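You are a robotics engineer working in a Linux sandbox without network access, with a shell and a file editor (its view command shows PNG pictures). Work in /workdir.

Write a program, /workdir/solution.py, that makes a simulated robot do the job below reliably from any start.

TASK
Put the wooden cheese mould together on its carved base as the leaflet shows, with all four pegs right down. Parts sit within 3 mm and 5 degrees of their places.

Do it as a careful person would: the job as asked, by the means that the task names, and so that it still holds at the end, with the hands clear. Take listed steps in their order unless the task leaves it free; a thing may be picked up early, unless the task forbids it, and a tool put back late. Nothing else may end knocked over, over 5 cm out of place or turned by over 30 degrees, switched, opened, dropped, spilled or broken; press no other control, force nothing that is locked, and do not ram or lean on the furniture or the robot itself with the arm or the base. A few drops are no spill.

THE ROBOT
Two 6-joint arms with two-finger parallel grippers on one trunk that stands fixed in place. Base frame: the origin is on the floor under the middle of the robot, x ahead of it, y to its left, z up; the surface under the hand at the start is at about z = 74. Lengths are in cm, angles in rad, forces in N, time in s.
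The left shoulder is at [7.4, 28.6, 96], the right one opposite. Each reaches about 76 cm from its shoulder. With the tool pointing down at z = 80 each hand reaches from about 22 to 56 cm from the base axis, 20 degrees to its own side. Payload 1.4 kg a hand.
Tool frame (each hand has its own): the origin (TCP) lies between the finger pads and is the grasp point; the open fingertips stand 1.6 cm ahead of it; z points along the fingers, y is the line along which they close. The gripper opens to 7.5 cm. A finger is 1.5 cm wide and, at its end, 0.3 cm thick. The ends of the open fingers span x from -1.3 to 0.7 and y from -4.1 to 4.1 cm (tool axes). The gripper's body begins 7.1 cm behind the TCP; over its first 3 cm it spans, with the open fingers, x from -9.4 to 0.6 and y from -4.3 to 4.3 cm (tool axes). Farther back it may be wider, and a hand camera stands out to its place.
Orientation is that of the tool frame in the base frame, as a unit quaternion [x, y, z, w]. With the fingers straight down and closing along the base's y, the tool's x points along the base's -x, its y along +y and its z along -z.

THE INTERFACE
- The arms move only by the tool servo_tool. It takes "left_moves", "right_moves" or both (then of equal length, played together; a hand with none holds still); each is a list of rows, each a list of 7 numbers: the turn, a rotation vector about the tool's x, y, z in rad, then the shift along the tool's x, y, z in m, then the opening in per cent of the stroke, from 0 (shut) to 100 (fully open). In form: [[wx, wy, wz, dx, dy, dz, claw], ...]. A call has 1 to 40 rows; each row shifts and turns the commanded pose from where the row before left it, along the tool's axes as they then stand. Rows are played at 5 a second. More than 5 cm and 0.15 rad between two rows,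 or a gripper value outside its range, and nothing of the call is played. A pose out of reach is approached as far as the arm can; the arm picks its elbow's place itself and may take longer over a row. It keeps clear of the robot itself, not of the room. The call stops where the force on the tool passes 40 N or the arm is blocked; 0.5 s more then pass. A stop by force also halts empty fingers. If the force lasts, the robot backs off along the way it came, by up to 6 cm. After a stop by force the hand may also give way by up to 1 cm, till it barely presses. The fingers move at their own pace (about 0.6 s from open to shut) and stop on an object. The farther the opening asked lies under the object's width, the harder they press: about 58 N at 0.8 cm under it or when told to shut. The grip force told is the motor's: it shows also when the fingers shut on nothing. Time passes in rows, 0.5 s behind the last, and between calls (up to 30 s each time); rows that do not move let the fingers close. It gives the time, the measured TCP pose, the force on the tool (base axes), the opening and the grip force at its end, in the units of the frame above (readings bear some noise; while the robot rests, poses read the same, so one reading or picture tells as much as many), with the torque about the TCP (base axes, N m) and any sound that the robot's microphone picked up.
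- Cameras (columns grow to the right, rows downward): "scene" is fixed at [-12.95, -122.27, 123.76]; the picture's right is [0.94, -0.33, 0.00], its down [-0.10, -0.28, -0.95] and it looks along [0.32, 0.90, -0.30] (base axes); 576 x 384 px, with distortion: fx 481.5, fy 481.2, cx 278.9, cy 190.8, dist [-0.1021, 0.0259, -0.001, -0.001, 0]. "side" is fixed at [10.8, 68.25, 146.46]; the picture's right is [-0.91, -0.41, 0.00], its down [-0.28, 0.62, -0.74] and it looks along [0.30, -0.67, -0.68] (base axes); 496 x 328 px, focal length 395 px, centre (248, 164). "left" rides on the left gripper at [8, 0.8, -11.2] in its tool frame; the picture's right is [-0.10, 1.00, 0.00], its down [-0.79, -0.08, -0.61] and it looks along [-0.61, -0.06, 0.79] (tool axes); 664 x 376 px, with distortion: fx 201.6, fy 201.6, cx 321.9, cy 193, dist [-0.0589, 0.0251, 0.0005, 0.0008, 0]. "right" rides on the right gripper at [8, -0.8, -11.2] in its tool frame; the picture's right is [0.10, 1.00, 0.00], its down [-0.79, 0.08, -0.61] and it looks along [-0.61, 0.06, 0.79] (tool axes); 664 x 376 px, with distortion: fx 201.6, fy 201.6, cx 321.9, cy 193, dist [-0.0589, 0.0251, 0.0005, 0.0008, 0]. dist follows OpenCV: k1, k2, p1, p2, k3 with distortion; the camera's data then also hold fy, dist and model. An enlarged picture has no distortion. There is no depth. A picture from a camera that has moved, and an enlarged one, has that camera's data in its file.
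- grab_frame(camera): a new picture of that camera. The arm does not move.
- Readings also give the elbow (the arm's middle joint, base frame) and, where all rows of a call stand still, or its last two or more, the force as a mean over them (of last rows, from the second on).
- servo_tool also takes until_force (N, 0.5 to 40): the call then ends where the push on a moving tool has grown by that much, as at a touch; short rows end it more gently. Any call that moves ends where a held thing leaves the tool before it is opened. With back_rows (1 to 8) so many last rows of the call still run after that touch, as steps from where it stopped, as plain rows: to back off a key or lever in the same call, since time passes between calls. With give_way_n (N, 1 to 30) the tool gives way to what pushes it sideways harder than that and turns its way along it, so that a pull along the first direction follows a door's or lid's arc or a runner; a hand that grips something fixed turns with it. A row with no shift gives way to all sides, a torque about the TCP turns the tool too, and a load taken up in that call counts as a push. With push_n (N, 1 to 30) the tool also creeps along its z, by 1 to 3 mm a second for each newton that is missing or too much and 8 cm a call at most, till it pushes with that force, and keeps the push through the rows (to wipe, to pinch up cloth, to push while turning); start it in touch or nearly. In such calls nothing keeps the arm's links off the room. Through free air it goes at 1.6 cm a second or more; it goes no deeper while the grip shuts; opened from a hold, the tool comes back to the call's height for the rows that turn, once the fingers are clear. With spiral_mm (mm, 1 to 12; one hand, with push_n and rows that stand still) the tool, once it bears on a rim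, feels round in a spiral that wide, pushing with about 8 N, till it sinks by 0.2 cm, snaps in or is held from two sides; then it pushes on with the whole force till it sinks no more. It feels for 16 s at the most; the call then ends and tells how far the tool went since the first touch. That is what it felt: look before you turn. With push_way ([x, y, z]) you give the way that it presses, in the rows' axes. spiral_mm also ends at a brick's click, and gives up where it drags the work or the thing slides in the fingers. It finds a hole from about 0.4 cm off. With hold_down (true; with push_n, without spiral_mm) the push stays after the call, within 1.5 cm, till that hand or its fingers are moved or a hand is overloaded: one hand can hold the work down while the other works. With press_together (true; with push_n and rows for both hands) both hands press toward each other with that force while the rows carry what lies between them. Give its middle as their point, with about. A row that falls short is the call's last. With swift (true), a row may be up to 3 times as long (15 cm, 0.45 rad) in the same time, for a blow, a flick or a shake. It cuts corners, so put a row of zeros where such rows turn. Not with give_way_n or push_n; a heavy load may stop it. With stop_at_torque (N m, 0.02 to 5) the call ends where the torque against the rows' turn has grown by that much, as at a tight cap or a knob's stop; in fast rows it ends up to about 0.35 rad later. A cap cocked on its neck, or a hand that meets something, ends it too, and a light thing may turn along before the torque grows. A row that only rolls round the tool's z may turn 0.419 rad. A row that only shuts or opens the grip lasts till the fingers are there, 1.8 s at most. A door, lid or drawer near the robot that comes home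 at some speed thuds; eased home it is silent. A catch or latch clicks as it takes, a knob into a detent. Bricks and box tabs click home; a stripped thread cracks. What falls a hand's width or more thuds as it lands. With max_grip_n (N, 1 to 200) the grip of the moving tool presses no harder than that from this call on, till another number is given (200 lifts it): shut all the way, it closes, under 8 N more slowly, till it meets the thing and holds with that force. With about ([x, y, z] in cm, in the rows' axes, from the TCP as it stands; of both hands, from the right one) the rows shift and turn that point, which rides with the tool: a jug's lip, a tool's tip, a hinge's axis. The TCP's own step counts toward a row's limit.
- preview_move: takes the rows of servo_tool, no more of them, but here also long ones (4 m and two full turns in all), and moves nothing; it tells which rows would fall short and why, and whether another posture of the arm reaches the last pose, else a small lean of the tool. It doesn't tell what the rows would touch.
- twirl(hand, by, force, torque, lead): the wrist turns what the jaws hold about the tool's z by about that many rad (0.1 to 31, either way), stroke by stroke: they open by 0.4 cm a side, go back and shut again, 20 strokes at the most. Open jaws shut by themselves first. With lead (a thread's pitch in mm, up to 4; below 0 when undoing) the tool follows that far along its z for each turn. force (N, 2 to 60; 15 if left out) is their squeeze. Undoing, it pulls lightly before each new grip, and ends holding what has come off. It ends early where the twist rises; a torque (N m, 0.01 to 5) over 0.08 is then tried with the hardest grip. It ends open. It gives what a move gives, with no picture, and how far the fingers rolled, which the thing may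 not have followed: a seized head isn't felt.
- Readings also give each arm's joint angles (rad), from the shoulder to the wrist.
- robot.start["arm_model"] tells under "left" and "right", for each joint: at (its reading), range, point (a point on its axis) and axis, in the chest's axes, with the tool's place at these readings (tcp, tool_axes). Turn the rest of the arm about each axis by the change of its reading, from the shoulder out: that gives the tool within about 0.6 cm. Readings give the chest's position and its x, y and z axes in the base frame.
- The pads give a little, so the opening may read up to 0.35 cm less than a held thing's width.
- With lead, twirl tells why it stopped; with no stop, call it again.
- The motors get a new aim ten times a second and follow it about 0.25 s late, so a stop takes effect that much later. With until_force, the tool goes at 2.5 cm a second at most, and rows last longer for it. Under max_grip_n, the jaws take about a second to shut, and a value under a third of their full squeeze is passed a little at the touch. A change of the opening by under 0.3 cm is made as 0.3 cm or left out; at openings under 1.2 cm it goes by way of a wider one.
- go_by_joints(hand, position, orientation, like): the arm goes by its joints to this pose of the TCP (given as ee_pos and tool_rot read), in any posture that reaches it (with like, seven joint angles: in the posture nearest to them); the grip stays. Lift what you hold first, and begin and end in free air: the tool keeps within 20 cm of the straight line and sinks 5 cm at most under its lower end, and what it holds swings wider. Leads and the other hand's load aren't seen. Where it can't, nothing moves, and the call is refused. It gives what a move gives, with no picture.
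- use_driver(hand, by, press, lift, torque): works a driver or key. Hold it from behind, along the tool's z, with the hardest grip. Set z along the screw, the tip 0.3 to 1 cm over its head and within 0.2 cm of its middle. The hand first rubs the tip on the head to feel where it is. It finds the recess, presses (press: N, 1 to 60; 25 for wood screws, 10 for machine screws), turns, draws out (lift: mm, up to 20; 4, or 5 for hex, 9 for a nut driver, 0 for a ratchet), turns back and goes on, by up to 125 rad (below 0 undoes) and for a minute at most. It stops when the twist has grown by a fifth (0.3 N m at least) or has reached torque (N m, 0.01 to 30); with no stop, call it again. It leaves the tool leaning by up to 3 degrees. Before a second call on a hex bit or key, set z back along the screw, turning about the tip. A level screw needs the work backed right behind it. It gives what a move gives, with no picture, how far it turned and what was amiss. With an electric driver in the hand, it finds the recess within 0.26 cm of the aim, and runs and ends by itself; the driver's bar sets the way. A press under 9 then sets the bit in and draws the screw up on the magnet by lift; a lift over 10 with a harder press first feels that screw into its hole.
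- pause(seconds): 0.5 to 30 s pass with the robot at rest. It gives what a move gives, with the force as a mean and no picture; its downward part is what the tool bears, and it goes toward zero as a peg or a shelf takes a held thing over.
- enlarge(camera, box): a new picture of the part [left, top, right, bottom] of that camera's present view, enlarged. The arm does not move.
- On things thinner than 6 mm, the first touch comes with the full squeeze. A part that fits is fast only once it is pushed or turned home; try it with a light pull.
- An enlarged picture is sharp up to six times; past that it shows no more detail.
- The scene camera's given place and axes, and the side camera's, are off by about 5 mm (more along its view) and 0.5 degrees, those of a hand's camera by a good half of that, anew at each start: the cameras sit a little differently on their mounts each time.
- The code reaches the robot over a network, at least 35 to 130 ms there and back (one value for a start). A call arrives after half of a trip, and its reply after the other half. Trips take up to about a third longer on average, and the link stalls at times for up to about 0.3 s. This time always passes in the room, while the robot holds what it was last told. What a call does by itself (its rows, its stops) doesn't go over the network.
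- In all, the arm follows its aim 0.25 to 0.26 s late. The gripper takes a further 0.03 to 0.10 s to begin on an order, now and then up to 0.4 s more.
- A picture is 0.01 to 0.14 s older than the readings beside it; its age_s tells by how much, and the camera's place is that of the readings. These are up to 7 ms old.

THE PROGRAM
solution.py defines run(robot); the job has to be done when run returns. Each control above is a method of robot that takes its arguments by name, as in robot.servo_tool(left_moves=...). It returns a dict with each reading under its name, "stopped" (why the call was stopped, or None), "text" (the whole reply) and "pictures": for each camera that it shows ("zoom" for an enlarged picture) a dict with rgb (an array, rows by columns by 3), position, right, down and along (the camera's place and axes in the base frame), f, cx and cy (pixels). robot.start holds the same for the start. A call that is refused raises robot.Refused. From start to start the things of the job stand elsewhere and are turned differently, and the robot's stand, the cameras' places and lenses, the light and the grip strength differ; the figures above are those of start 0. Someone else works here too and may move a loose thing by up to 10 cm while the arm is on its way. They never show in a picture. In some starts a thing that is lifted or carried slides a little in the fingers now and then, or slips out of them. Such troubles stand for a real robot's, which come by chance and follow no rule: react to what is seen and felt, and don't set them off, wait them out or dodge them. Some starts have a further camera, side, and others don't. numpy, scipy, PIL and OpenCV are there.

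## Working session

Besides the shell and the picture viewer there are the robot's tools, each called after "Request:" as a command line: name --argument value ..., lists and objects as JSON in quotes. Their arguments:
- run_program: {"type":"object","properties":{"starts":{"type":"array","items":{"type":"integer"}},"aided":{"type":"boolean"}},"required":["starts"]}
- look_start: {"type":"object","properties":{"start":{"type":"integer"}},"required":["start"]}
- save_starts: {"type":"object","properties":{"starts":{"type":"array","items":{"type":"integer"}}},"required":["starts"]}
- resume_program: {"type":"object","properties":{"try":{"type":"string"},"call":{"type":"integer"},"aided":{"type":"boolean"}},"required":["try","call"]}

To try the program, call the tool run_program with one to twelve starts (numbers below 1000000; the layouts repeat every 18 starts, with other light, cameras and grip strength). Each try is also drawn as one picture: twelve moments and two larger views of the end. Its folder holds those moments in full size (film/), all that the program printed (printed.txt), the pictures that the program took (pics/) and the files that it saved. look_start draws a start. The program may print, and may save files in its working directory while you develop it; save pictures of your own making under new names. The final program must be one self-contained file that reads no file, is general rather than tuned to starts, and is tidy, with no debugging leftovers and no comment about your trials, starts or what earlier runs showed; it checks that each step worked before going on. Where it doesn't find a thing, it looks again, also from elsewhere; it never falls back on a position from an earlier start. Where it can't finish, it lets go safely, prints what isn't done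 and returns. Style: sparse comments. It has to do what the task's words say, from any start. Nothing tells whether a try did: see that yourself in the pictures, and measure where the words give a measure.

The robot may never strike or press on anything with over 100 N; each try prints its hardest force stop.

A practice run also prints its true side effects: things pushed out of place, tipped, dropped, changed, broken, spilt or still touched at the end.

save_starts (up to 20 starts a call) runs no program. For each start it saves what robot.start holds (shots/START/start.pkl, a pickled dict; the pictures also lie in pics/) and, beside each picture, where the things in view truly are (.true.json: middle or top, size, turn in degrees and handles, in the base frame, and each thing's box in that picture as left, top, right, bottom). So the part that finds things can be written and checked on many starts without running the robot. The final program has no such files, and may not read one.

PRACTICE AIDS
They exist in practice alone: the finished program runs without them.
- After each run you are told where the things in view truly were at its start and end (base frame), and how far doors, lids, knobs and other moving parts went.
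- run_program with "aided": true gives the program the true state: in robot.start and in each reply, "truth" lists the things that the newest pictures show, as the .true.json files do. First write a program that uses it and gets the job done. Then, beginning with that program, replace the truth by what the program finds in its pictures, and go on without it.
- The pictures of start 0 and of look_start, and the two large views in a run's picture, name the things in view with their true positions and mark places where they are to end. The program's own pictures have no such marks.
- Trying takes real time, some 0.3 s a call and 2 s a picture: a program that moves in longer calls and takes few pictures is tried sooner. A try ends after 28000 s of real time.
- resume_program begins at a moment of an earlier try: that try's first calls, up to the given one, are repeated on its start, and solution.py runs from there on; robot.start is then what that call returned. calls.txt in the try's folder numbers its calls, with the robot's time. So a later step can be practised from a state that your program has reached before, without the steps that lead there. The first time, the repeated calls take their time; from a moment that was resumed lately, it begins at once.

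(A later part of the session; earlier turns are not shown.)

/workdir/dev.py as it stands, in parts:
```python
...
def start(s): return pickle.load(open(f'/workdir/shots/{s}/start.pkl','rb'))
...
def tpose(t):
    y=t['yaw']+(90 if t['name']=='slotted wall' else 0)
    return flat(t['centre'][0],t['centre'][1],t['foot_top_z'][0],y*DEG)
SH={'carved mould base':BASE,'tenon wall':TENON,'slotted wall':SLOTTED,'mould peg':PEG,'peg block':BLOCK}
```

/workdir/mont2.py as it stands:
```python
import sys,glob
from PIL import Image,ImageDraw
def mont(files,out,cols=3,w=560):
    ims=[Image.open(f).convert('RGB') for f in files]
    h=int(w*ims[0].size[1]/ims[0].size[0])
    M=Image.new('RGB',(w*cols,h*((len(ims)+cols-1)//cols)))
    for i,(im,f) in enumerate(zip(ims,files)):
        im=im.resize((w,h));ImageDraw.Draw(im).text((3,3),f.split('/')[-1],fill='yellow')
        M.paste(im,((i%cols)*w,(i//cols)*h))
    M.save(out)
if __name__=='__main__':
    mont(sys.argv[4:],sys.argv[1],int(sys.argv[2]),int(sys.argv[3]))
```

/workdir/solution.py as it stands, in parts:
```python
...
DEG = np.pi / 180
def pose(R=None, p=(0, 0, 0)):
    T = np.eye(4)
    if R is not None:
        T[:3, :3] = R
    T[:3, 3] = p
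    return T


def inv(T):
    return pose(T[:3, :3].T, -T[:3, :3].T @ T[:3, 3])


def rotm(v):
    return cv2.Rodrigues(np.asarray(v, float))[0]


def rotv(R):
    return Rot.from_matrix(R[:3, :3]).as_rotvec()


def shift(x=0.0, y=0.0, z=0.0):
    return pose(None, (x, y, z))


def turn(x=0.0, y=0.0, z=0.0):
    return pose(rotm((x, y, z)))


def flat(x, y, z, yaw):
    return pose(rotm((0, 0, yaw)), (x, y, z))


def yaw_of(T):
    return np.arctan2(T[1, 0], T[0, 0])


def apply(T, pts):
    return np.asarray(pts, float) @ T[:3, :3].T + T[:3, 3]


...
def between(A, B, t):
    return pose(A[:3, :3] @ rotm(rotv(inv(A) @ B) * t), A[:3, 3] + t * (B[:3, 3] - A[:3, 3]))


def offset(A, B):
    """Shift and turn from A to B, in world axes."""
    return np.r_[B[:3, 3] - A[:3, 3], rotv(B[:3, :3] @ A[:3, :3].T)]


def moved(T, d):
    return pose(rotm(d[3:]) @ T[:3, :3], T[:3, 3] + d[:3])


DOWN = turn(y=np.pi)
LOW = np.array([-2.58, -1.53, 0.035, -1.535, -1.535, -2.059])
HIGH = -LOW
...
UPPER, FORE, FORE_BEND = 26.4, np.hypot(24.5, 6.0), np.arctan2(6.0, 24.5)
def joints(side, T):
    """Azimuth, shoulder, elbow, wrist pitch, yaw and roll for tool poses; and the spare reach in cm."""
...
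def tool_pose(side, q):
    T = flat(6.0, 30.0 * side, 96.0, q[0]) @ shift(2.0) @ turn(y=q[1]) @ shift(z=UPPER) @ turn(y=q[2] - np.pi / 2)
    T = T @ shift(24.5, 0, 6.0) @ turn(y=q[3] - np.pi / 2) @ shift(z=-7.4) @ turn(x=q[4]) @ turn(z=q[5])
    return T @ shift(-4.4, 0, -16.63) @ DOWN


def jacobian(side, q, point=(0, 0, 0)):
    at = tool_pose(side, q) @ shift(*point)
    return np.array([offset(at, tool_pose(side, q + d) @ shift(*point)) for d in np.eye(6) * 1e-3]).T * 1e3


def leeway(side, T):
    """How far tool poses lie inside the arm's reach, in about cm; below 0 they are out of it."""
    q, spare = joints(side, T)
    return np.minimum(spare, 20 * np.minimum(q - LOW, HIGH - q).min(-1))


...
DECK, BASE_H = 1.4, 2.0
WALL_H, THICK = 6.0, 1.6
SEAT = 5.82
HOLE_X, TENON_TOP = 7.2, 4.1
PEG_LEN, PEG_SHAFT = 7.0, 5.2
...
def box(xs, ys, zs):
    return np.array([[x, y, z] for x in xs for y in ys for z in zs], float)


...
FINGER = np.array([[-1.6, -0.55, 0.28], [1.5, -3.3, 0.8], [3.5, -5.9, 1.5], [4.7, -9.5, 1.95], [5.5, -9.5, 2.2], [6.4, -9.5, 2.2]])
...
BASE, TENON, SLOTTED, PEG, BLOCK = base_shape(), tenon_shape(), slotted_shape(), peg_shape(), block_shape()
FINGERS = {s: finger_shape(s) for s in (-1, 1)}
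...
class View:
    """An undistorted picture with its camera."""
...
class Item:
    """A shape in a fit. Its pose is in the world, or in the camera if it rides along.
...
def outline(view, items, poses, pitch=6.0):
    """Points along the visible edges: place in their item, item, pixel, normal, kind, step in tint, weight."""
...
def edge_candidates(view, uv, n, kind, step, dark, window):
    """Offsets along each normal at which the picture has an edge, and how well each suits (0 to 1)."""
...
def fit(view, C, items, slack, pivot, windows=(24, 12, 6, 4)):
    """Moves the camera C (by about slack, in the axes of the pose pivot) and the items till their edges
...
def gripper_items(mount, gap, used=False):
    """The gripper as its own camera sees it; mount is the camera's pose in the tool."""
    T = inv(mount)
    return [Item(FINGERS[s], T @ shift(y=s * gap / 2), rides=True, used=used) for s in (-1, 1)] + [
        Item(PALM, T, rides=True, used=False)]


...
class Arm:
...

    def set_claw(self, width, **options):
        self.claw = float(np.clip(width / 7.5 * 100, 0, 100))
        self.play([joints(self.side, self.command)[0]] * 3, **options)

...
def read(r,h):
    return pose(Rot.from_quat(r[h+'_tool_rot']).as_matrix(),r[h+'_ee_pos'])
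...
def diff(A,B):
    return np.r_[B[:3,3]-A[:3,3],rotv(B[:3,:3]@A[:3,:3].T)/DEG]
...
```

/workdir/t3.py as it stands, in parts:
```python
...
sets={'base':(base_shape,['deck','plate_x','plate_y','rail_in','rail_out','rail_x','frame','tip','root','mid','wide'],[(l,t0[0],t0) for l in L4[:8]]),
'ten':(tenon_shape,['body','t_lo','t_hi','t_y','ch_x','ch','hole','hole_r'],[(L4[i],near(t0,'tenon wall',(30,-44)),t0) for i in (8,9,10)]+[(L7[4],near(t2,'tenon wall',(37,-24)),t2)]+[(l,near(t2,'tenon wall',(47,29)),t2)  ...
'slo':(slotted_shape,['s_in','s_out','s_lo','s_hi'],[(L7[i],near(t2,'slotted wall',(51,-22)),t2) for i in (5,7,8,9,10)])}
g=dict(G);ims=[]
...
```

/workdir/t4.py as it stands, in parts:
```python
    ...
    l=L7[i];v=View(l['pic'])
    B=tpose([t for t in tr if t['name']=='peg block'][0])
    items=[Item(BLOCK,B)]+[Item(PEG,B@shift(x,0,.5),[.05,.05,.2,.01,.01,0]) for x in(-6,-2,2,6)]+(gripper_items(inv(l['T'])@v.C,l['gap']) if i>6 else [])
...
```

```bash
cd /workdir && sed -n 1,75p runs/013_start0/log.txt | cut -c1-110
```

```text
      dq [ 0.   -0.3   0.    0.    0.   -0.32] got [ 0.23 -0.78  0.11 -0.01 -0.09 -0.46]
      dq [ 0.    0.3   0.    0.   -0.37  0.26] got [ 0.08  0.37  0.12 -0.03 -0.61  0.07]
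      dq [ 0.    0.    0.   -0.14  0.    0.  ] got [-0.02 -0.01  0.07 -0.62 -0.01  0.01]
      dq [ 0.    0.    0.    0.39  0.   -0.41] got [-0.01  0.02 -0.04  0.45  0.   -0.59]
0 True [[1.   1.04 1.   0.8  0.82 0.78]
 [1.   0.87 1.   0.96 1.   1.13]]
      dq [ 0.    0.    0.    0.    0.   -0.28] got [ 0.09 -0.02 -0.01 -0.   -0.1  -0.17]
      dq [0.   0.19 0.   0.   0.   0.35] got [ 0.05  0.31 -0.01 -0.02  0.06  0.41]
      dq [0.   0.   0.   0.   0.   0.74] got [ 0.03  0.03 -0.06  0.03  0.02  0.69]
      dq [0.   0.   0.   0.   0.   0.43] got [-0.03 -0.02 -0.01  0.01 -0.    0.48]
1 True [[1.   1.04 1.   0.8  0.82 0.85]
 [1.   0.84 1.   0.96 1.   1.09]]
      dq [ 0.   -0.38  0.   -0.29  0.    0.  ] got [ 0.   -0.8   0.05 -0.19  0.01 -0.02]
      dq [0.   0.19 0.   0.   0.   0.17] got [-0.1   0.49 -0.05  0.08  0.01  0.23]
      dq [ 0.    0.    0.   -0.23  0.   -0.9 ] got [ 0.1  -0.01  0.02 -0.38 -0.02 -0.79]
      dq [0.   0.   0.   0.14 0.   0.64] got [0.01 0.01 0.   0.3  0.01 0.55]
      dq [ 0.    0.    0.   -0.17  0.    0.26] got [-0.09 -0.02  0.   -0.    0.    0.44]
      dq [ 0.    0.    0.   -0.17  0.   -0.93] got [ 0.   -0.03  0.02 -0.37  0.01 -0.61]
      dq [ 0.    0.    0.    0.19  0.   -0.3 ] got [-0.01  0.03 -0.04  0.07 -0.01 -0.39]
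      dq [0.   0.   0.   0.15 0.   0.  ] got [-0.06  0.01  0.01  0.23  0.03  0.01]
      dq [ 0.    0.    0.   -0.09  0.1   0.  ] got [-0.03 -0.01 -0.01 -0.    0.11 -0.02]
      dq [ 0.    0.    0.   -0.08  0.   -0.19] got [ 0.03  0.    0.02 -0.32 -0.01 -0.21]
      dq [0.   0.   0.   0.21 0.   0.19] got [-0.02  0.02 -0.01  0.31  0.    0.24]
      dq [ 0.    0.    0.   -0.11  0.   -0.21] got [ 0.07 -0.03 -0.01  0.03 -0.01 -0.24]
      dq [ 0.    0.    0.   -0.11  0.    0.58] got [ 0.04 -0.02  0.01 -0.11  0.01  0.52]
2 True [[1.   0.9  1.   0.8  0.82 0.99]
 [1.   0.74 1.   0.79 0.99 1.  ]]
      dq [ 0.    0.    0.    0.    0.   -0.58] got [-0.12 -0.06  0.06 -0.03  0.1  -0.51]
      dq [0.   0.   0.   0.   0.18 0.  ] got [-0.03  0.   -0.01 -0.01  0.2   0.01]
      dq [ 0.    0.    0.    0.    0.   -0.21] got [ 0.03 -0.    0.    0.01 -0.07 -0.47]
      dq [0.   0.   0.   0.   0.   0.22] got [-0.03  0.   -0.    0.    0.07  0.17]
      dq [0.   0.   0.   0.   0.   0.13] got [ 0.02 -0.02  0.05 -0.06  0.    0.23]
      dq [0.   0.17 0.   0.   0.   0.  ] got [ 0.01  0.01  0.01 -0.    0.   -0.  ]
      dq [0.   0.   0.   0.   0.   0.24] got [-0.07  0.01 -0.03  0.06  0.01  0.2 ]
      dq [0.   0.   0.   0.   0.13 0.  ] got [ 0.01  0.   -0.   -0.01  0.   -0.  ]
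      dq [ 0.    0.    0.    0.    0.   -0.44] got [ 0.07 -0.    0.04 -0.06 -0.09 -0.53]
      dq [0.   0.   0.   0.   0.   0.37] got [ 0.   -0.01 -0.    0.01  0.08  0.52]
      dq [0.   0.   0.   0.   0.   0.25] got [-0.02 -0.    0.   -0.01 -0.    0.21]
      dq [ 0.    0.    0.    0.    0.   -0.19] got [ 0.03 -0.    0.    0.   -0.09 -0.21]
      dq [ 0.    0.    0.    0.    0.   -0.11] got [ 0.01  0.01  0.01  0.    0.   -0.19]
      dq [0.  0.  0.  0.  0.  0.2] got [-0.01 -0.01 -0.01  0.01  0.09  0.1 ]
3 False [[1.   0.9  1.   0.8  0.82 0.72]
 [1.   0.86 1.   0.79 1.1  0.99]]
      dq [ 0.    0.    0.   -0.33  0.29  0.  ] got [ 0.    0.02 -0.01 -0.42  0.37 -0.09]
      dq [0.   0.   0.   0.1  0.   0.53] got [ 0.1  -0.   -0.    0.   -0.08  0.35]
      dq [0.   0.   0.   0.12 0.   0.77] got [-0.   -0.01  0.01  0.   -0.01  0.72]
      dq [0.  0.  0.  0.1 0.  0. ] got [-0.02 -0.    0.01  0.03  0.01 -0.04]
4 True [[1.   0.9  1.   0.74 0.82 0.72]
 [1.   0.86 1.   1.15 1.04 1.16]]
      dq [ 0.   -0.78  0.   -0.17  0.    0.22] got [-0.15 -0.   -0.02 -0.03  0.05  0.31]
      dq [ 0.   -0.76  0.   -0.14  0.   -1.17] got [-0.12 -0.86  0.04 -0.18 -0.01 -0.62]
      dq [ 0.    0.    0.    0.    0.33 -0.22] got [ 0.01 -0.    0.    0.01  0.4  -0.08]
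5 True [[1.   0.99 1.   0.83 0.82 0.97]
 [1.   0.86 1.   1.15 0.99 1.1 ]]
      dq [ 0.   -0.62  0.   -0.31  0.    0.  ] got [-0.11 -0.61  0.02 -0.49  0.01  0.  ]
      dq [0.   0.   0.   0.14 0.25 0.  ] got [ 0.03  0.01  0.01  0.12  0.3  -0.02]
      dq [0.   0.   0.   0.   0.   0.52] got [ 0.03 -0.01 -0.01 -0.02  0.01  0.29]
      dq [ 0.    0.    0.    0.   -0.13  0.  ] got [-0.02 -0.    0.    0.   -0.01  0.01]
6 True [[1.   0.99 1.   0.7  0.94 0.97]
 [1.   0.86 1.   1.17 0.95 1.25]]
      dq [ 0.    0.    0.    0.    0.   -0.27] got [ 0.06 -0.05 -0.02 -0.   -0.06 -0.4 ]
      dq [0.   0.22 0.   0.   0.   0.45] got [ 0.04  0.03  0.02 -0.    0.02  0.68]
      dq [0.   0.18 0.   0.   0.   0.29] got [ 0.07  0.63 -0.05  0.05 -0.03  0.3 ]
      dq [ 0.   -0.42  0.    0.    0.    0.5 ] got [-0.04 -0.16  0.25 -0.06  0.03  0.74]
      dq [ 0.   -0.31  0.   -0.19  0.   -0.46] got [ 0.06 -0.35  0.2  -0.4  -0.02 -0.49]
      dq [ 0.    0.    0.    0.   -0.13  0.  ] got [-0.02  0.01  0.01 -0.01 -0.1   0.1 ]
7 True [[1.   1.06 1.   0.54 0.96 0.85]
 [1.   0.83 1.   1.17 0.95 0.91]]
      dq [0.   0.36 0.   0.   0.33 0.  ] got [ 0.02 -0.01  0.69 -0.1   0.3  -0.1 ]
      dq [ 0.    0.    0.   -0.42  0.    0.19] got [ 0.06  0.01  0.01 -0.29 -0.12  0.11]
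      dq [ 0.    0.    0.   -0.15  0.    0.  ] got [-0.08  0.   -0.01 -0.01  0.01  0.01]
      dq [ 0.    0.    0.   -0.13  0.15  0.  ] got [ 0.    0.01  0.22 -0.53  0.11 -0.03]
      dq [0.   0.   0.   0.18 0.   0.  ] got [-0.01 -0.05  0.19  0.16 -0.01 -0.  ]
      dq [ 0.    0.    0.   -0.14  0.   -0.24] got [ 0.02  0.03 -0.03 -0.06  0.03 -0.23]
      dq [0.   0.   0.   0.   0.   0.39] got [ 0.01 -0.    0.    0.01  0.01  0.41]
```

```bash
cd /workdir && cat > src/d_arm.py <<'EOF'


# ---------------------------------------------------------------- one arm

class Trouble(Exception):
    """A step did not go as it should."""


class Dropped(Trouble):
    pass


# Per joint: how far the command must lead before it moves, and how much a small step scatters.
FRICTION = np.array([0.7, 1.8, 1.15, 0.8, 0.8, 0.85]) * DEG
SCATTER = np.array([0.12, 0.25, 0.3, 0.1, 0.07, 0.3]) * DEG
MOVING = np.array([[k >> j & 1 for j in range(6)] for k in range(1, 64)], float)


class Arm:
    """Poses given to it are true ones; `error` (in axes that swing with the arm) leads there from the readings."""

    def __init__(self, robot, name):
        self.robot, self.name, self.side = robot, name, 1 if name == 'left' else -1
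        self.take(robot.start)
        self.command = self.read
        self.lens = View(robot.start['pictures'][name])
        self.mount = inv(self.read) @ self.lens.C
        self.camera_as_read = self.mount.copy()
        self.error = np.zeros(6)
        self.claw = 100.0
        self.stick = FRICTION * [[1, 1.1, 1, 0.9, 0.9, 0.9], [1, 0.9, 1, 0.9, 1, 1]]
        self.held = self.grip = None

    def take(self, reply):
        self.q = (np.delete(reply[self.name + '_joint angles'], 2) - (0, 0, 0, 0, np.pi / 2, 0)) * (1, 1, 1, 1, -1, -1)
        self.blend(pose(Rot.from_quat(reply[self.name + '_tool_rot']).as_matrix(), reply[self.name + '_ee_pos']))
        self.gap = reply[self.name + '_finger_gap']

    def blend(self, T, point=(0, 0, 0)):
        """Refines the joint angles by a reading of the tool's pose, which is best at the given point."""
        weight = np.repeat((0.07, 0.5), 3)
        J = jacobian(self.side, self.q, point) * weight[:, None]
        miss = offset(tool_pose(self.side, self.q) @ shift(*point), T @ shift(*point)) * weight
        self.q = self.q + np.linalg.solve(J.T @ J + np.eye(6), J.T @ miss)
        self.read = tool_pose(self.side, self.q)

    def swing(self, T):
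        return np.kron(np.eye(2), rotm((0, 0, np.arctan2(T[1, 3] - 30 * self.side, T[0, 3] - 6))))

    @property
    def T(self):
        return moved(self.read, self.swing(self.read) @ self.error)

    def correct(self, T):
        self.error = self.swing(self.read).T @ offset(self.read, T)

    def angles(self, T):
        """The joint readings at which the tool truly is at T."""
        return joints(self.side, moved(T, -self.swing(T) @ self.error))[0]

    def play(self, qs, **options):
        rows, poses, last = [], [], self.command
        for q in qs:
            goal = tool_pose(self.side, np.clip(q, LOW + (0, 0, FORE_BEND, 0, 0, 0), HIGH))
            d = offset(last, goal)
            n = int(max(np.linalg.norm(d[:3]) / 4.8, np.linalg.norm(d[3:]) / 0.145)) + 1
            for T in [between(last, goal, k / n) for k in range(1, n + 1)]:
                step = inv(last) @ T
                rows.append([*map(float, rotv(step)), *map(float, step[:3, 3] / 100), float(self.claw)])
                poses.append(last := T)
        for i in range(0, len(rows), 40):
            reply = self.robot.servo_tool(**{self.name + '_moves': rows[i:i + 40]}, **options)
            self.take(reply)
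            self.command = self.read if reply['stopped'] else poses[i:i + 40][-1]
            if self.held and self.gap < 0.9:
                raise Dropped(f'a {self.held.name} slipped out of the {self.name} hand')
            if reply['stopped']:
                raise Trouble(reply['stopped'])

    def follow(self, qs, hold=2):
        """Plays joint angles, each ahead by the friction that holds its joint back."""
        qs = np.array(qs)
        lead, leads = np.zeros(6), []
        for step in np.diff(qs, axis=0, prepend=[self.q]):
            lead = np.clip(lead + 2.5 * step, -0.75 * self.stick[0], 0.75 * self.stick[1])
            leads.append(lead)
        self.play([*(qs + leads), *[qs[-1] + lead] * hold, qs[-1]])

    def stretch(self, A, B, pace, swing=False):
        """Poses from A to B, eased in and out: on a straight line, or by the joints."""
        qa, qb = joints(self.side, np.array([A, B]))[0]
        size = max(np.linalg.norm(B[:3, 3] - A[:3, 3]) / pace, np.abs(qb - qa).max() / 0.11 if swing else 0,
                   np.linalg.norm(rotv(inv(A) @ B)) / 0.11)
        t = np.arange(1, (n := int(1.25 * size) + 1) + 1) / n
        t = 0.5 * t + 0.25 * (1 - np.cos(np.pi * t))
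        return [tool_pose(self.side, qa + s * (qb - qa)) if swing else between(A, B, s) for s in t]

    def slide(self, *goals, pace=1.5):
        poses = [self.T, *goals]
        self.follow([self.angles(T) for A, B in zip(poses, poses[1:]) for T in self.stretch(A, B, pace)])

    def settle(self, goal, point=(0, 0, 0), tol=(0.15, 0.15, 0.2, 0.02, 0.02, 0.02), axes=np.eye(4), above=0.0, tries=8):
        """Nudges the joints over their friction till the tool's `point` is within tol (along axes) of goal's,
        or that far above it on the arc along which the shoulder alone lowers it."""
        tol = np.asarray(tol, float)
        for left in range(tries, -1, -1):
            J = jacobian(self.side, self.q, point)
            miss = offset(self.T @ shift(*point), goal @ shift(*point))
            scale = np.kron(np.eye(2), axes[:3, :3].T) / tol[:, None]
            if above:
                scale = scale @ (np.eye(6) - np.outer(J[:, 1] / J[2, 1] - np.eye(6)[2], np.eye(6)[2]))
                miss += above * J[:, 1] / J[2, 1]
            miss, J = scale @ miss, scale @ J
            if np.abs(miss).max() < 1 or not left:
                return np.abs(miss).max() < 1
            A = J * MOVING[:, None]
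            dq = np.linalg.solve(A.swapaxes(1, 2) @ A + np.diag(0.002 / SCATTER ** 2), (miss @ A)[..., None])[..., 0]
            cost = ((dq @ J.T - miss) ** 2).sum(1) + 0.3 * ((A * (SCATTER + 0.25 * np.abs(dq))[:, None]) ** 2).sum((1, 2))
            self.nudge(dq[np.argmin(cost + 0.1 * MOVING.sum(1))])

    def nudge(self, dq, learn=True):
        q, way, moving = self.q, (dq > 0).astype(int), np.abs(dq) > 0.02 * DEG
        stick = self.stick[way, range(6)]
        if np.abs(dq).max() < 0.5 * DEG:
            self.play([q + moving * (1.5 * np.sign(dq) * stick + 1.6 * dq), q + dq])
        else:
            self.play([q + moving * (np.sign(dq) * stick + 0.8 * dq)] * 3 + [q + 0.8 * dq])
        got = (self.q - q) * np.sign(dq)
        lack = np.where(got < np.minimum(0.05 * DEG, 0.4 * np.abs(dq)), 0.1 * FRICTION, 0.5 * (np.abs(dq) - got))
        stick = stick + learn * moving * np.clip(lack, -0.15 * FRICTION, 0.15 * FRICTION)
        self.stick[way, range(6)] = np.clip(stick, 0.4 * FRICTION, 1.8 * FRICTION)

    def sink(self, depth):
        """Lowers the hand by the shoulder alone; friction holds the other joints where they are."""
        q, way = self.q, np.eye(6)[1]
        dq = -depth / jacobian(self.side, q)[2, 1]
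        lead = np.sign(dq) * self.stick[int(dq > 0), 1]
        self.play([q + way * (lead + s * dq) for s in (0, 0.3, 0.6, 0.9, 0.9)] + [q + way * dq])

    def set_claw(self, width, **options):
        self.claw = float(np.clip(width / 7.5 * 100, 0, 100))
        self.play([self.q] * 4, **options)

    def picture(self, pts=None):
        """A picture from the hand's camera; enlarged round pts (world) if given."""
        if pts is None:
            view = View(self.robot.grab_frame(camera=self.name)['pictures'][self.name])
        else:
            X = apply(inv(self.T @ self.mount), pts)
            X[:, 2] = np.maximum(X[:, 2], np.maximum(0.5 * np.hypot(X[:, 0], X[:, 1]), 1))
            uv = cv2.projectPoints(X, np.zeros(3), np.zeros(3), self.lens.K, self.lens.dist)[0][:, 0]
            lo, hi = np.clip(uv.min(0), 0, self.lens.size - 60), np.clip(uv.max(0), 60, self.lens.size)
            frame = [int(v) for v in (*lo, *np.maximum(hi, lo + 40))]
            view = View(self.robot.enlarge(camera=self.name, box=frame)['pictures']['zoom'])
        self.blend(view.C @ inv(self.camera_as_read), self.camera_as_read[:3, 3])
        return view
EOF
cat > src/e_world.py <<'EOF'


# ---------------------------------------------------------------- keeping track of things

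# How far things can stray (shift and turn, in their own axes): in their seats, and between the fingers.
PLAY = {TENON: (0.4, 0.1, 0.15, 0.02, 0.015, 0.012), SLOTTED: (0.1, 0.4, 0.1, 0.03, 0.01, 0.03),
        PEG: (0.06, 0.06, 0.4, 0.02, 0.02, 0)}
IN_HAND = (0.3, 0.15, 0.3, 0.004, 0.04, 0.012)

STAND = ((-20, -42, 77), (17, 42, 84.4))


class Thing:
    def __init__(self, name, shape, T, on=None):
        self.name, self.shape, self.T, self.on = name, shape, T, on
        self.share = 0.0

    @property
    def pts(self):
        return apply(self.T, self.shape.pts)


def around(pts, margin):
    return (pts[:, None] + box((-margin, margin), (-margin, margin), (-margin / 2, margin / 2))).reshape(-1, 3)


def gripper_points(gap):
    h = np.linspace(-1.6, 6.4, 9)
    back, thick = np.interp(h, FINGER[:, 0], FINGER[:, 1]), np.interp(h, FINGER[:, 0], FINGER[:, 2])
    fingers = [np.c_[0.62 + (back - 0.62) * u, s * (gap / 2 + thick), -h] for u in (0, 0.5, 1) for s in (-1, 1)]
    return np.vstack(fingers + [box((-9.5, -4.4, 0.8), (-4.4, 0, 4.4), (-6.2,)), box((7.3, 10), (-2, 2), (-10.6, -12.5))])


def box_distance(pts, lo, hi):
    d = np.maximum(np.subtract(lo, pts), pts - hi)
    return np.linalg.norm(np.maximum(d, 0), axis=-1) + np.minimum(d.max(-1), 0)


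class Bench:
    def __init__(self, robot):
        self.robot = robot
        self.arms = [Arm(robot, 'left'), Arm(robot, 'right')]
        self.things = []

    def all(self, shape):
        return [t for t in self.things if t.shape is shape]

    def look(self, arm, anchor, doubt=0.5, region=None):
        """Measures the anchor, what sits on it and what the hand holds. A difference along the table moves the
        things; one in height or tilt is the arm's."""
        held = arm.held
        if held:
            held.T = arm.T @ arm.grip
        family = [t for t in self.things if t is not held and anchor in (t, t.on)]
        region = np.vstack([t.pts for t in family + [held] * bool(held)]) if region is None else region
        view = arm.picture(around(region, 1.2 * doubt))
        C = arm.T @ arm.mount
        items = {t: Item(t.shape, t.T, PLAY[t.shape] if t.on is anchor else 0, used=t in family) for t in self.things}
        if held:
            items[held] = Item(held.shape, inv(arm.mount) @ arm.grip, IN_HAND, rides=True, pivot=inv(arm.grip)[:3, 3])
        first = max(doubt * view.f / np.linalg.norm(C[:3, 3] - region.mean(0)), 8)
        windows = np.geomspace(first, 4, 3 + int(first > 12) + int(first > 24)).astype(int)
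        slack = (doubt, doubt, 0.5 * doubt, 0.02, 0.02, 0.04 * doubt)
        C, _ = fit(view, C, [*items.values(), *gripper_items(arm.mount, arm.gap)], slack, shift(*arm.T[:3, 3]), windows)
        self.last = view, C, items
        tool = C @ inv(arm.mount)
        along = flat(*arm.T[:2, 3], 0, -offset(arm.T, tool)[5]) @ shift(*-tool[:2, 3])
        for t in family + [held] * bool(held):
            t.share = items[t].share
        arm.correct(along @ tool)
        for t in family:
            t.T = along @ items[t].T
        if held:
            arm.grip = arm.mount @ items[held].T
            held.T = arm.T @ arm.grip

    def calibrate(self, arm):
        """Finds where the fingers truly are in their camera's view."""
        view = arm.picture(apply(arm.T, box((-5, 1.5), (-5.5, 5.5), (-3, 2.5))))
        fingers = [Item(FINGERS[s], shift(y=s * arm.gap / 2), (0, 0.05, 0, 0, 0, 0)) for s in (-1, 1)]
        mount, _ = fit(view, arm.mount, fingers, (0.3, 0.3, 0.3, 0.003, 0.003, 0.003), arm.mount, (24, 12, 6, 4))
        self.last = view, mount, dict(enumerate(fingers))
        if min(f.share for f in fingers) > 0.5:
            arm.mount = mount

    def clearance(self, tools, gap, ignore=()):
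        """The least distance from the gripper at these poses to the robot's stand and to the things."""
        pts = np.einsum('...ij,pj->...pi', tools[..., :3, :3], gripper_points(gap)) + tools[..., None, :3, 3]
        least = box_distance(pts, *STAND).min(-1)
        for t in self.things:
            if t not in ignore:
                least = np.minimum(least, box_distance(apply(inv(t.T), pts), t.shape.pts.min(0), t.shape.pts.max(0)).min(-1))
        return least

    def travel(self, arm, goal):
        """Up, over and down to the goal, above everything on the table."""
        body = np.vstack([gripper_points(arm.gap)] + ([apply(arm.grip, arm.held.shape.pts)] if arm.held else []))

        def raised(T):
            pts = apply(T, body)
            return shift(z=max(0, (np.interp(pts[:, 0], (19, 24), (86.5, 84.5)) - pts[:, 2]).max())) @ T

        A, B = raised(arm.T), raised(goal)
        path = arm.stretch(arm.T, A, 2) + [raised(T) for T in arm.stretch(A, B, 4, True)] + arm.stretch(B, goal, 2)
        arm.follow([arm.angles(T) for T in path])

    def park(self, arm):
        goal = flat(24, 44 * arm.side, 97, 0.6 * arm.side) @ DOWN
        if np.linalg.norm(arm.T[:3, 3] - goal[:3, 3]) > 4:
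            self.travel(arm, goal)
EOF
cat > src/g_job.py <<'EOF'


# ---------------------------------------------------------------- the job

def grasps(shape):
    """Tool poses in a part's frame, and what speaks against each."""
    if shape is PEG:
        ways = [(shift(z=6.25) @ turn(z=yaw * DEG), tilt, 0) for yaw in range(0, 360, 15) for tilt in range(0, 36, 5)]
    else:
        ways = [(turn(z=end) @ shift(x, 0, 4.4), tilt, 0.15 * abs(x))
                for end in (0, np.pi) for x in (-2.5, 0, 2.5) for tilt in range(-10, 36, 5)]
    return (np.array([T @ DOWN @ turn(y=-tilt * DEG) @ shift(z=-0.7) for T, tilt, _ in ways]),
            np.array([cost + ((tilt - 10) / 20) ** 2 for _, tilt, cost in ways]))


GRASPS = {shape: grasps(shape) for shape in (TENON, SLOTTED, PEG)}
OPENING = {TENON: 3.2, SLOTTED: 3.2, PEG: 2.9}
SEATS = {TENON: [shift(0, s * SEAT, DECK) for s in (-1, 1)],
         SLOTTED: [flat(s * 5.8, 0, DECK, -s * np.pi / 2) for s in (-1, 1)],
         PEG: [shift(s * HOLE_X, u * SEAT, DECK + WALL_H - PEG_SHAFT) for s in (-1, 1) for u in (-1, 1)]}
APPROACH = {TENON: [shift(z=2.5)], SLOTTED: [shift(y=4.6), shift(0, 4.8, 2)], PEG: [shift(z=4.5)]}


class Job(Bench):
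    def merit(self, arm, part, poses, ignore):
        """How well each grasp suits the part at all these poses; below 0 it does not."""
        G, cost = GRASPS[part.shape]
        tools = np.array(poses)[:, None] @ G
        room = np.minimum(leeway(arm.side, tools) - 1.2, 4 * self.clearance(tools, OPENING[part.shape], ignore) - 1.2).min(0)
        return np.where(room > 0, 3 + np.minimum(room, 3) - np.minimum(cost, 2.9), room)

    def plan(self, part, seat):
        """The best arm, grasp and way round for taking the part to the seat: (merit, arm, grasp, turn)."""
        base, = self.all(BASE)
        ways = []
        for arm in self.arms:
            pick = self.merit(arm, part, [part.T, shift(z=3) @ part.T], [part])
            poses = [base.T @ seat @ T for T in [np.eye(4)] + APPROACH[part.shape]]
            put = self.merit(arm, part, poses, [t for t in self.things if t.on is not base and t.shape is not BLOCK])
            turns = 24 if part.shape is PEG else 2
            for k in range(turns):
                both = np.minimum(pick, np.roll(put, -k * len(put) // turns)) + 0.1 * np.minimum(pick + np.roll(put, -k * len(put) // turns), 12) * 0
                ways.append((both.max(), arm, GRASPS[part.shape][0][both.argmax()], turn(z=2 * np.pi * k / turns)))
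        return max(ways, key=lambda way: way[0])

    def pick(self, arm, part, G):
        anchor = part.on or part
        self.park(self.arms[arm.side > 0])
        arm.claw = OPENING[part.shape] / 0.075
        self.travel(arm, shift(z=6) @ part.T @ G)
        self.look(arm, anchor, 2.0)
        arm.slide(shift(z=3.2) @ part.T @ G)
        self.look(arm, anchor, 0.6)
        arm.settle(shift(z=3.2) @ part.T @ G, tol=(0.2, 0.2, 0.4, 0.03, 0.03, 0.03))
        arm.slide(part.T @ G, pace=0.8)
        arm.settle(part.T @ G, (0, 0, 0.7), (0.12, 0.12, 0.15, 0.02, 0.02, 0.02))
        arm.set_claw(0)
        if not 1.1 < arm.gap < 2:
            raise Trouble(f'the {arm.name} hand missed a {part.name}')
        arm.held, arm.grip, part.on = part, inv(G), None
        if part.shape is PEG:
            spin = turn(z=yaw_of(G) + np.pi)
            arm.grip = arm.grip @ spin
        arm.slide(shift(z=3.5) @ arm.T, pace=0.6)

    def enter(self, arm, base, mouth, tol, depth):
        """Lowers the held part's foot into an opening; mouth() gives the part's pose as it goes in."""
        part = arm.held
        for attempt in range(6):
            for again in range(4):
                self.look(arm, base)
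                aim = mouth() @ inv(arm.grip), arm.grip[:3, 3], tol, base.T, 0.35
                if arm.settle(*aim, tries=0):
                    break
                arm.settle(*aim)
            arm.sink(part.T[2, 3] - mouth()[2, 3] + depth)
            self.look(arm, base)
            if part.T[2, 3] < mouth()[2, 3] - 0.3:
                return
            arm.sink(-0.5)
        raise Trouble(f'a {part.name} does not go in')

    def release(self, arm, on):
        part, arm.held = arm.held, None
        part.T, part.on = arm.T @ arm.grip, on
        arm.set_claw(OPENING[part.shape])
        arm.slide(shift(z=4) @ arm.T, pace=0.8)
        self.look(arm, on or part)

    def put_tenon(self, arm, seat):
        base, = self.all(BASE)
        self.travel(arm, shift(z=3) @ base.T @ seat @ inv(arm.grip))
        self.look(arm, base, 2.0)
        arm.slide(shift(z=1.2) @ base.T @ seat @ inv(arm.grip), pace=0.8)
        self.enter(arm, base, lambda: shift(z=BASE_H - DECK) @ base.T @ seat, (0.15, 0.06, 0.2, 0.02, 0.02, 0.008), 0.7)
        self.release(arm, base)

    def put_slotted(self, arm, seat, way):
        base, = self.all(BASE)

        def goal(out, up=0.0):
            return base.T @ seat @ shift(0, out, up) @ way @ inv(arm.grip)

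        self.travel(arm, goal(5.3, 3))
        self.look(arm, base, 2.0)
        arm.slide(goal(4.7, 0.8), pace=0.8)
        for out, up in ((4.7, 0.4), (4.4, 0.0), (3.6, 0.0), (3.0, 0), (1.5, 0), (0.5, 0), (0, 0)):
            self.look(arm, base)
            arm.slide(goal(out, up), pace=0.4)
            arm.settle(goal(out, up), apply(arm.grip, (0, 0, 3)), (0.2, 0.07, 0.1, 0.012, 0.03, 0.015), base.T)
        self.look(arm, base)
        self.release(arm, base)

    def put_peg(self, arm, seat, way):
        base, = self.all(BASE)
        wall = min((t for t in self.all(TENON)), key=lambda t: np.linalg.norm(t.T[:3, 3] - (base.T @ seat)[:3, 3]))
        end = np.sign((inv(wall.T) @ base.T @ seat)[0, 3])
        yaw = yaw_of(seat @ way)

        def mouth():
            return pose(rotm((0, 0, yaw_of(base.T) + yaw)), apply(wall.T, (end * HOLE_X, 0, TENON_TOP)))

        self.travel(arm, shift(z=4) @ mouth() @ inv(arm.grip))
        self.look(arm, base, 2.0)
        arm.slide(shift(z=0.8) @ mouth() @ inv(arm.grip), pace=0.8)
        self.enter(arm, base, mouth, (0.05, 0.05, 0.2, 0.02, 0.02, 0.1), 0.7)
        arm.slide(shift(z=-2.6) @ mouth() @ inv(arm.grip), pace=0.4)
        self.look(arm, base)
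        self.release(arm, base)
EOF
cat > exp/devlog.py <<'EOF'

import pickle,time,builtins,traceback
np.set_printoptions(precision=2,suppress=True,linewidth=200,floatmode='fixed')
LOG=open('log.txt','w')
class S: n=0;calls=0;t=0;pic=0;truth=None;views=[];nud=0
def log(*a): print(f'[{S.calls} {S.t:.0f}s]',*a,file=LOG,flush=True)
def six(T): return np.r_[T[:3,3],rotv(T)/DEG]
def six_flat(T):
    y=yaw_of(T);return np.r_[T[:3,3],rotv(turn(z=-y)@T)[:2]/DEG,y/DEG]
def draw(view,C,items):
    im=view.rgb.copy()
    poses=[it.T if it.rides else inv(C)@it.T for it in items]
    X,own,uv,n,kind,step,dark,w=outline(view,items,poses)
    if len(X)<1: return im
    off,suit=edge_candidates(view,uv,n,kind,step,dark,4)
    good=(suit*(np.abs(off)<1.6)).max(1)>0.15
    for p,g in zip(uv,good): cv2.circle(im,tuple(np.round(p*8).astype(int)),7,(0,255,0) if g else (255,0,255),-1,cv2.LINE_AA,3)
    return im
class Spy:
    def __init__(s,robot): s._r=robot;s.start=robot.start;s.Refused=robot.Refused
    def __getattr__(s,k):
        f=getattr(s._r,k)
        def g(**kw):
            r=f(**kw);S.calls+=1;S.t=r.get('t',S.t);S.reply=r
            if r.get('truth'): S.truth=r['truth']
            if r.get('stopped'): log('STOPPED',r['stopped'],'|',r['text'][:300])
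            elif 'sound' in r.get('text','') or 'hear' in r.get('text',''): log('TEXT',[l for l in r['text'].splitlines() if 'sound' in l or 'hear' in l])
            return r
        return g
def wrapm(cls,name,after=None,before=None):
    if not hasattr(cls,name): return
    f=getattr(cls,name)
    def g(self,*a,**k):
        if before: before(self,*a,**k)
        r=f(self,*a,**k)
        if after: after(self,r,*a,**k)
        return r
    setattr(cls,name,g)
def savefit(self,arm,tag):
    view,C,items=self.last
    its=list(items.values())+(gripper_items(arm.mount,arm.gap) if tag!='cal' else [])
    S.pic+=1
    im=draw(view,C,its);cv2.putText(im,f'{S.pic} call {S.calls} {tag}',(5,15),0,.5,(255,255,0))
    cv2.imwrite(f'fit{S.pic:03d}.jpg',im[...,::-1],[1,88])
def after_look(self,r,arm,anchor,*a,**k):
    savefit(self,arm,anchor.name)
    e=arm.error
    log(f'look#{S.pic}',arm.name,anchor.name,'%.2f'%anchor.share,six_flat(anchor.T)[[0,1,5]],'err',e[2:3],e[3:5]/DEG,'f',int(self.last[0].f),'->',r)
    for t in self.things:
        if t is arm.held or (t.on is anchor and (t.shape is not PEG or not arm.held)):
            log('      ','HELD' if t is arm.held else '    ',t.name[:5],'%.2f'%t.share,six_flat(inv(anchor.T)@t.T),*(('grip',six(inv(arm.grip))[:3]) if t is arm.held else ()))
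wrapm(Bench,'look',after_look)
wrapm(Bench,'calibrate',lambda self,r,arm:(savefit(self,arm,'cal'),log('cal',arm.name,six(inv(arm.camera_as_read)@arm.mount),[round(i.share,2) for i in self.last[2].values()])))
def bs(self,*a,**k): S.n=S.calls
def af(self,r,goal,point=(0,0,0),*a,**k):
    if S.calls>S.n: m=offset(self.T@shift(*point),goal@shift(*point));log('   settle',r,S.calls-S.n,m[:3],m[3:]/DEG)
wrapm(Arm,'settle',af,bs)
def asl(self,r,*g,**k): m=offset(self.T,g[-1]);log('   slide miss',m[:3],m[3:]/DEG,'F',S.reply[self.name+'_force'])
wrapm(Arm,'slide',asl)
def bsk(self,d): S.T0=self.T
wrapm(Arm,'sink',lambda self,r,d:log('   sink %.2f'%d,offset(S.T0,self.T)[:3],'F',S.reply[self.name+'_force']),bsk)
wrapm(Arm,'set_claw',lambda self,r,w,**k:log('   claw',w,self.gap))
def tpose(t):
    return flat(t['centre'][0],t['centre'][1],t['foot_top_z'][0],(t['yaw']+(90 if t['name']=='slotted wall' else 0))*DEG)
SH={'carved mould base':BASE,'tenon wall':TENON,'slotted wall':SLOTTED,'mould peg':PEG,'peg block':BLOCK}
def from_truth(job,truth):
    job.things=[Thing(t['name'],SH[t['name']],tpose(t)) for t in truth if t['name'] in SH]
    for p in job.all(PEG): p.on=job.all(BLOCK)[0]
EOF
cat > exp/e10.py <<'EOF'
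def run(robot):
    job=Job(Spy(robot));from_truth(job,robot.start['truth'])
    for a in job.arms: job.calibrate(a)
    for shape in (TENON,SLOTTED,PEG):
        seats=list(SEATS[shape]);parts=job.all(shape)
        while seats:
            (m,arm,G,way),part,i=max(((job.plan(p,s),p,i) for p in parts for i,s in enumerate(seats)),key=lambda w:w[0][0])
            seat=seats.pop(i);parts.remove(part)
            log('PLAN',part.name,m,arm.name,six(G),six(seat),six(way))
            job.pick(arm,part,G)
            if shape is TENON: job.put_tenon(arm,seat@way)
            if shape is SLOTTED: job.put_slotted(arm,seat,way)
            if shape is PEG: job.put_peg(arm,seat,way@turn(z=yaw_of(G)+np.pi))
    job.park(arm)
EOF
cat > mk.sh <<'EOF'
#!/bin/bash
cd /workdir; cat src/*.py "$@" > solution.py; python3 -c "import ast;ast.parse(open('solution.py').read())"
EOF
chmod +x mk.sh; ./mk.sh exp/devlog.py exp/e10.py
```

```text
(no output)
```

Request:
run_program --starts '[0]' --aided true

```text
start 0: the program crashed; ended at 64 s after 54 calls; force stops 0; side effects: mould end is still touched; picture: runs/014_start0/film.png
truly, at the start (base frame, cm): carved mould base middle [41.7, -7.4, 75.0], turned 173.0 degrees; tenon wall middle [23.1, 23.0, 77.0], turned -56.0 degrees; slotted wall middle [44.5, 29.7, 77.0], turned 178.0 degrees; tenon wall middle [30.8, -44.8, 77.0], turned -21.0 degrees; slotted wall middle [33.1, -26.1, 77.0], turned -121.0 degrees; mould peg middle [21.9, -0.7, 78.0], turned -89.0 degrees; mould peg middle [22.0, -4.7, 78.0], turned -89.0 degrees; mould peg middle [22.1, -8.7, 78.0], turned -89.0 degrees; mould peg middle [22.1, -12.7, 78.0], turned -89.0 degrees; peg block middle [22.0, -6.7, 75.6], turned -89.0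 degrees; leaflet middle [67.3, -5.7, 87.3], turned -92.0 degrees
truly, at the end (base frame, cm): carved mould base middle [41.7, -7.4, 75.0], turned 173.0 degrees; tenon wall middle [23.1, 23.0, 77.0], turned -56.0 degrees; slotted wall middle [44.5, 29.7, 77.0], turned 178.0 degrees; tenon wall middle [42.5, -1.6, 79.4], turned -7.0 degrees; slotted wall middle [33.1, -26.1, 77.0], turned -121.0 degrees; mould peg middle [21.9, -0.7, 78.0], turned -89.0 degrees; mould peg middle [22.0, -4.7, 78.0], turned -89.0 degrees; mould peg middle [22.1, -8.7, 78.0], turned -89.0 degrees; mould peg middle [22.1, -12.7, 78.0], turned -89.0 degrees; peg block middle [22.0, -6.7, 75.6], turned -89.0 degrees; leaflet middle [67.3, -5.7, 87.3], turned -92.0 degrees
Traceback (most recent call last):
  File "solution.py", line 903, in run
    if shape is TENON: job.put_tenon(arm,seat@way)
                       ~~~~~~~~~~~~~^^^^^^^^^^^^^^
  File "solution.py", line 790, in put_tenon
    self.enter(arm, base, lambda: shift(z=BASE_H - DECK) @ base.T @ seat, (0.15, 0.06, 0.2, 0.02, 0.02, 0.008), 0.7)
    ~~~~~~~~~~^^^^^^^^^^^^^^^^^^^^^^^^^^^^^^^^^^^^^^^^^^^^^^^^^^^^^^^^^^^^^^^^^^^^^^^^^^^^^^^^^^^^^^^^^^^^^^^^^^^^^^
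  File "solution.py", line 776, in enter
    raise Trouble(f'a {part.name} does not go in')
<run_path>.Trouble: a tenon wall does not go in
```

```bash
cd /workdir && cat runs/014_start0/log.txt | cut -c1-170 | head -70; python3 mont2.py v/a.png 3 520 runs/014_start0/fit00[1-9].jpg
```

```text
[1 0s] cal left [0.00 0.00 0.00 0.00 0.00 0.00] [np.float64(0.0), np.float64(0.0)]
[2 0s] cal right [0.00 0.00 0.00 0.00 0.00 0.00] [np.float64(0.42), np.float64(0.44)]
[2 0s] PLAN tenon wall 6.0 right [ -0.12   0.00   5.09   0.00 170.00   0.00] [ 0.00 -5.82  1.40  0.00  0.00  0.00] [  0.00   0.00   0.00   0.00   0.00 180.00]
[5 9s] look#3 right tenon wall 0.96 [ 30.63 -45.38 -20.64] err [0.11] [2.32 0.71] f 333 -> None
[6 11s]    slide miss [ 0.16 -0.09  0.04] [-0.44 -0.37 -0.19] F [0.3, 0.7, 0.4]
[7 11s] look#4 right tenon wall 0.98 [ 30.68 -45.25 -20.40] err [0.02] [2.42 0.76] f 331 -> None
[8 12s]    settle True 1 [0.13 0.08 0.14] [-0.54 -0.12  0.07]
[9 15s]    slide miss [ 0.30 -0.10  0.25] [-0.49 -0.53 -0.03] F [0.0, 0.8, -1.0]
[11 17s]    settle True 2 [ 0.08  0.03 -0.01] [-0.11  0.13 -0.02]
[12 19s]    claw 0 1.52
[13 22s]    slide miss [ 0.18 -0.11  0.27] [-0.21 -0.37  0.00] F [0.7, -0.2, -1.2]
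[15 28s] look#5 right carved mould base 0.93 [ 42.21  -6.95 173.63] err [-0.22] [1.28 1.84] f 272 -> None
[15 28s]        HELD tenon 1.00 [  0.77  -5.26   4.03  -2.06   0.50 179.66] grip [-0.23 -0.04  5.21]
[16 30s]    slide miss [0.24 0.01 0.20] [ 0.50 -0.53  0.03] F [-0.2, 0.4, 0.3]
[17 30s] look#6 right carved mould base 0.93 [ 42.14  -6.77 173.78] err [-0.24] [1.27 1.88] f 302 -> None
[17 30s]        HELD tenon 1.00 [  0.19  -5.54   2.44  -0.66   0.10 179.73] grip [-0.21 -0.02  5.13]
[19 32s]    settle True 2 [-0.12 -0.11 -0.49] [0.03 0.56 0.22]
[20 32s] look#7 right carved mould base 0.91 [ 42.10  -6.72 173.86] err [-0.30] [1.27 1.89] f 301 -> None
[20 32s]        HELD tenon 1.00 [ -0.15  -5.88   2.42  -0.04  -0.53 179.72] grip [-0.21 -0.03  5.13]
[21 33s]    settle True 1 [-0.12 -0.14 -0.45] [-0.13  0.43  0.27]
[22 33s] look#8 right carved mould base 0.92 [ 42.11  -6.73 173.82] err [-0.29] [1.25 1.89] f 301 -> None
[22 33s]        HELD tenon 0.99 [ -0.08  -5.94   2.42   0.09  -0.38 179.75] grip [-0.21 -0.02  5.13]
[23 35s]    sink 1.12 [-0.10 -0.13 -0.49] F [-1.0, -0.9, 1.2]
[24 35s] look#9 right carved mould base 0.94 [ 42.11  -6.74 173.81] err [-0.24] [1.28 1.82] f 301 -> None
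[24 35s]        HELD tenon 1.00 [  0.06  -5.78   1.98  -0.28  -0.03 179.74] grip [-0.22 -0.02  5.14]
[25 37s]    sink -0.50 [-0.01  0.10  0.10] F [1.1, 1.0, -1.3]
[26 37s] look#10 right carved mould base 0.94 [ 42.10  -6.64 173.94] err [-0.32] [1.37 1.92] f 301 -> None
[26 37s]        HELD tenon 1.00 [  0.06  -5.78   1.99  -0.27  -0.05 179.74] grip [-0.21 -0.02  5.14]
[29 40s]    settle True 3 [-0.17 -0.07 -0.32] [-0.51  0.22 -0.18]
[30 40s] look#11 right carved mould base 0.94 [ 42.18  -6.84 173.65] err [-0.28] [1.27 1.88] f 301 -> None
[30 40s]        HELD tenon 1.00 [  -0.01   -6.08    2.34    0.46   -0.22 -179.58] grip [-0.21 -0.01  5.13]
[31 42s]    settle True 1 [-0.11 -0.07 -0.34] [ 0.08  0.52 -0.12]
[32 42s] look#12 right carved mould base 0.91 [ 42.18  -6.84 173.63] err [-0.28] [1.33 1.90] f 301 -> None
[32 42s]        HELD tenon 1.00 [  -0.08   -5.89    2.32   -0.04   -0.44 -179.76] grip [-0.22 -0.02  5.14]
[33 44s]    sink 1.02 [-0.14  0.01 -0.37] F [-1.2, -1.2, 0.6]
[34 44s] look#13 right carved mould base 0.94 [ 42.11  -6.74 173.89] err [-0.22] [1.27 1.82] f 301 -> None
[34 44s]        HELD tenon 1.00 [   0.03   -5.77    1.98   -0.34   -0.04 -179.80] grip [-0.22 -0.02  5.13]
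[35 46s]    sink -0.50 [ 0.06 -0.00  0.13] F [1.4, 1.0, -1.4]
[36 46s] look#14 right carved mould base 0.94 [ 42.15  -6.76 173.79] err [-0.31] [1.37 1.92] f 301 -> None
[36 46s]        HELD tenon 1.00 [   0.03   -5.77    2.00   -0.33   -0.04 -179.80] grip [-0.22 -0.02  5.13]
[38 48s]    settle True 2 [-0.17 -0.08 -0.24] [-0.08  0.43 -0.10]
[39 48s] look#15 right carved mould base 0.92 [ 42.14  -6.80 173.72] err [-0.28] [1.28 1.88] f 301 -> None
[39 48s]        HELD tenon 1.00 [  -0.12   -5.93    2.24    0.03   -0.46 -179.78] grip [-0.22 -0.02  5.13]
[40 50s]    sink 0.94 [-0.08 -0.12 -0.30] F [-0.2, 0.3, 1.4]
[41 50s] look#16 right carved mould base 0.94 [ 42.16  -6.77 173.78] err [-0.24] [1.28 1.88] f 301 -> None
[41 50s]        HELD tenon 1.00 [   0.01   -5.79    1.99   -0.18   -0.13 -179.81] grip [-0.22 -0.02  5.13]
[42 52s]    sink -0.50 [0.04 0.07 0.26] F [0.8, 0.7, -1.0]
[43 52s] look#17 right carved mould base 0.90 [ 42.12  -6.73 173.78] err [-0.31] [1.29 1.91] f 301 -> None
[43 52s]        HELD tenon 1.00 [  -0.05   -5.84    2.17   -0.03   -0.29 -179.81] grip [-0.22 -0.02  5.13]
[44 54s]    sink 0.87 [-0.04 -0.05 -0.25] F [-0.4, 0.6, 2.4]
[45 54s] look#18 right carved mould base 0.94 [ 42.11  -6.73 173.89] err [-0.24] [1.29 1.83] f 301 -> None
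[45 54s]        HELD tenon 1.00 [   0.02   -5.78    1.99   -0.19   -0.06 -179.82] grip [-0.22 -0.02  5.13]
[46 56s]    sink -0.50 [ 0.13 -0.01  0.27] F [1.3, 0.4, -0.6]
[47 56s] look#19 right carved mould base 0.93 [ 42.14  -6.77 173.71] err [-0.30] [1.32 1.84] f 301 -> None
[47 56s]        HELD tenon 1.00 [  -0.04   -5.82    2.17    0.02   -0.23 -179.80] grip [-0.22 -0.02  5.13]
[48 58s]    sink 0.87 [-0.00 -0.06 -0.21] F [0.4, 0.8, 2.8]
[49 58s] look#20 right carved mould base 0.94 [ 42.17  -6.80 173.76] err [-0.24] [1.29 1.85] f 301 -> None
[49 58s]        HELD tenon 1.00 [   0.03   -5.77    1.99   -0.20   -0.04 -179.81] grip [-0.22 -0.02  5.13]
[50 60s]    sink -0.50 [0.08 0.06 0.32] F [1.4, -0.3, -0.3]
[51 60s] look#21 right carved mould base 0.90 [ 42.15  -6.80 173.76] err [-0.27] [1.29 1.85] f 301 -> None
[51 60s]        HELD tenon 1.00 [  -0.06   -5.85    2.24    0.02   -0.28 -179.79] grip [-0.22 -0.02  5.13]
[52 62s]    sink 0.94 [-0.10 -0.00 -0.27] F [-0.6, -1.4, 1.8]
[53 62s] look#22 right carved mould base 0.94 [ 42.11  -6.72 173.90] err [-0.24] [1.30 1.84] f 301 -> None
[53 62s]        HELD tenon 1.00 [   0.03   -5.77    1.99   -0.21   -0.04 -179.82] grip [-0.22 -0.02  5.13]
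[54 64s]    sink -0.50 [ 0.18 -0.01  0.48] F [-0.5, 0.7, 0.5]
```

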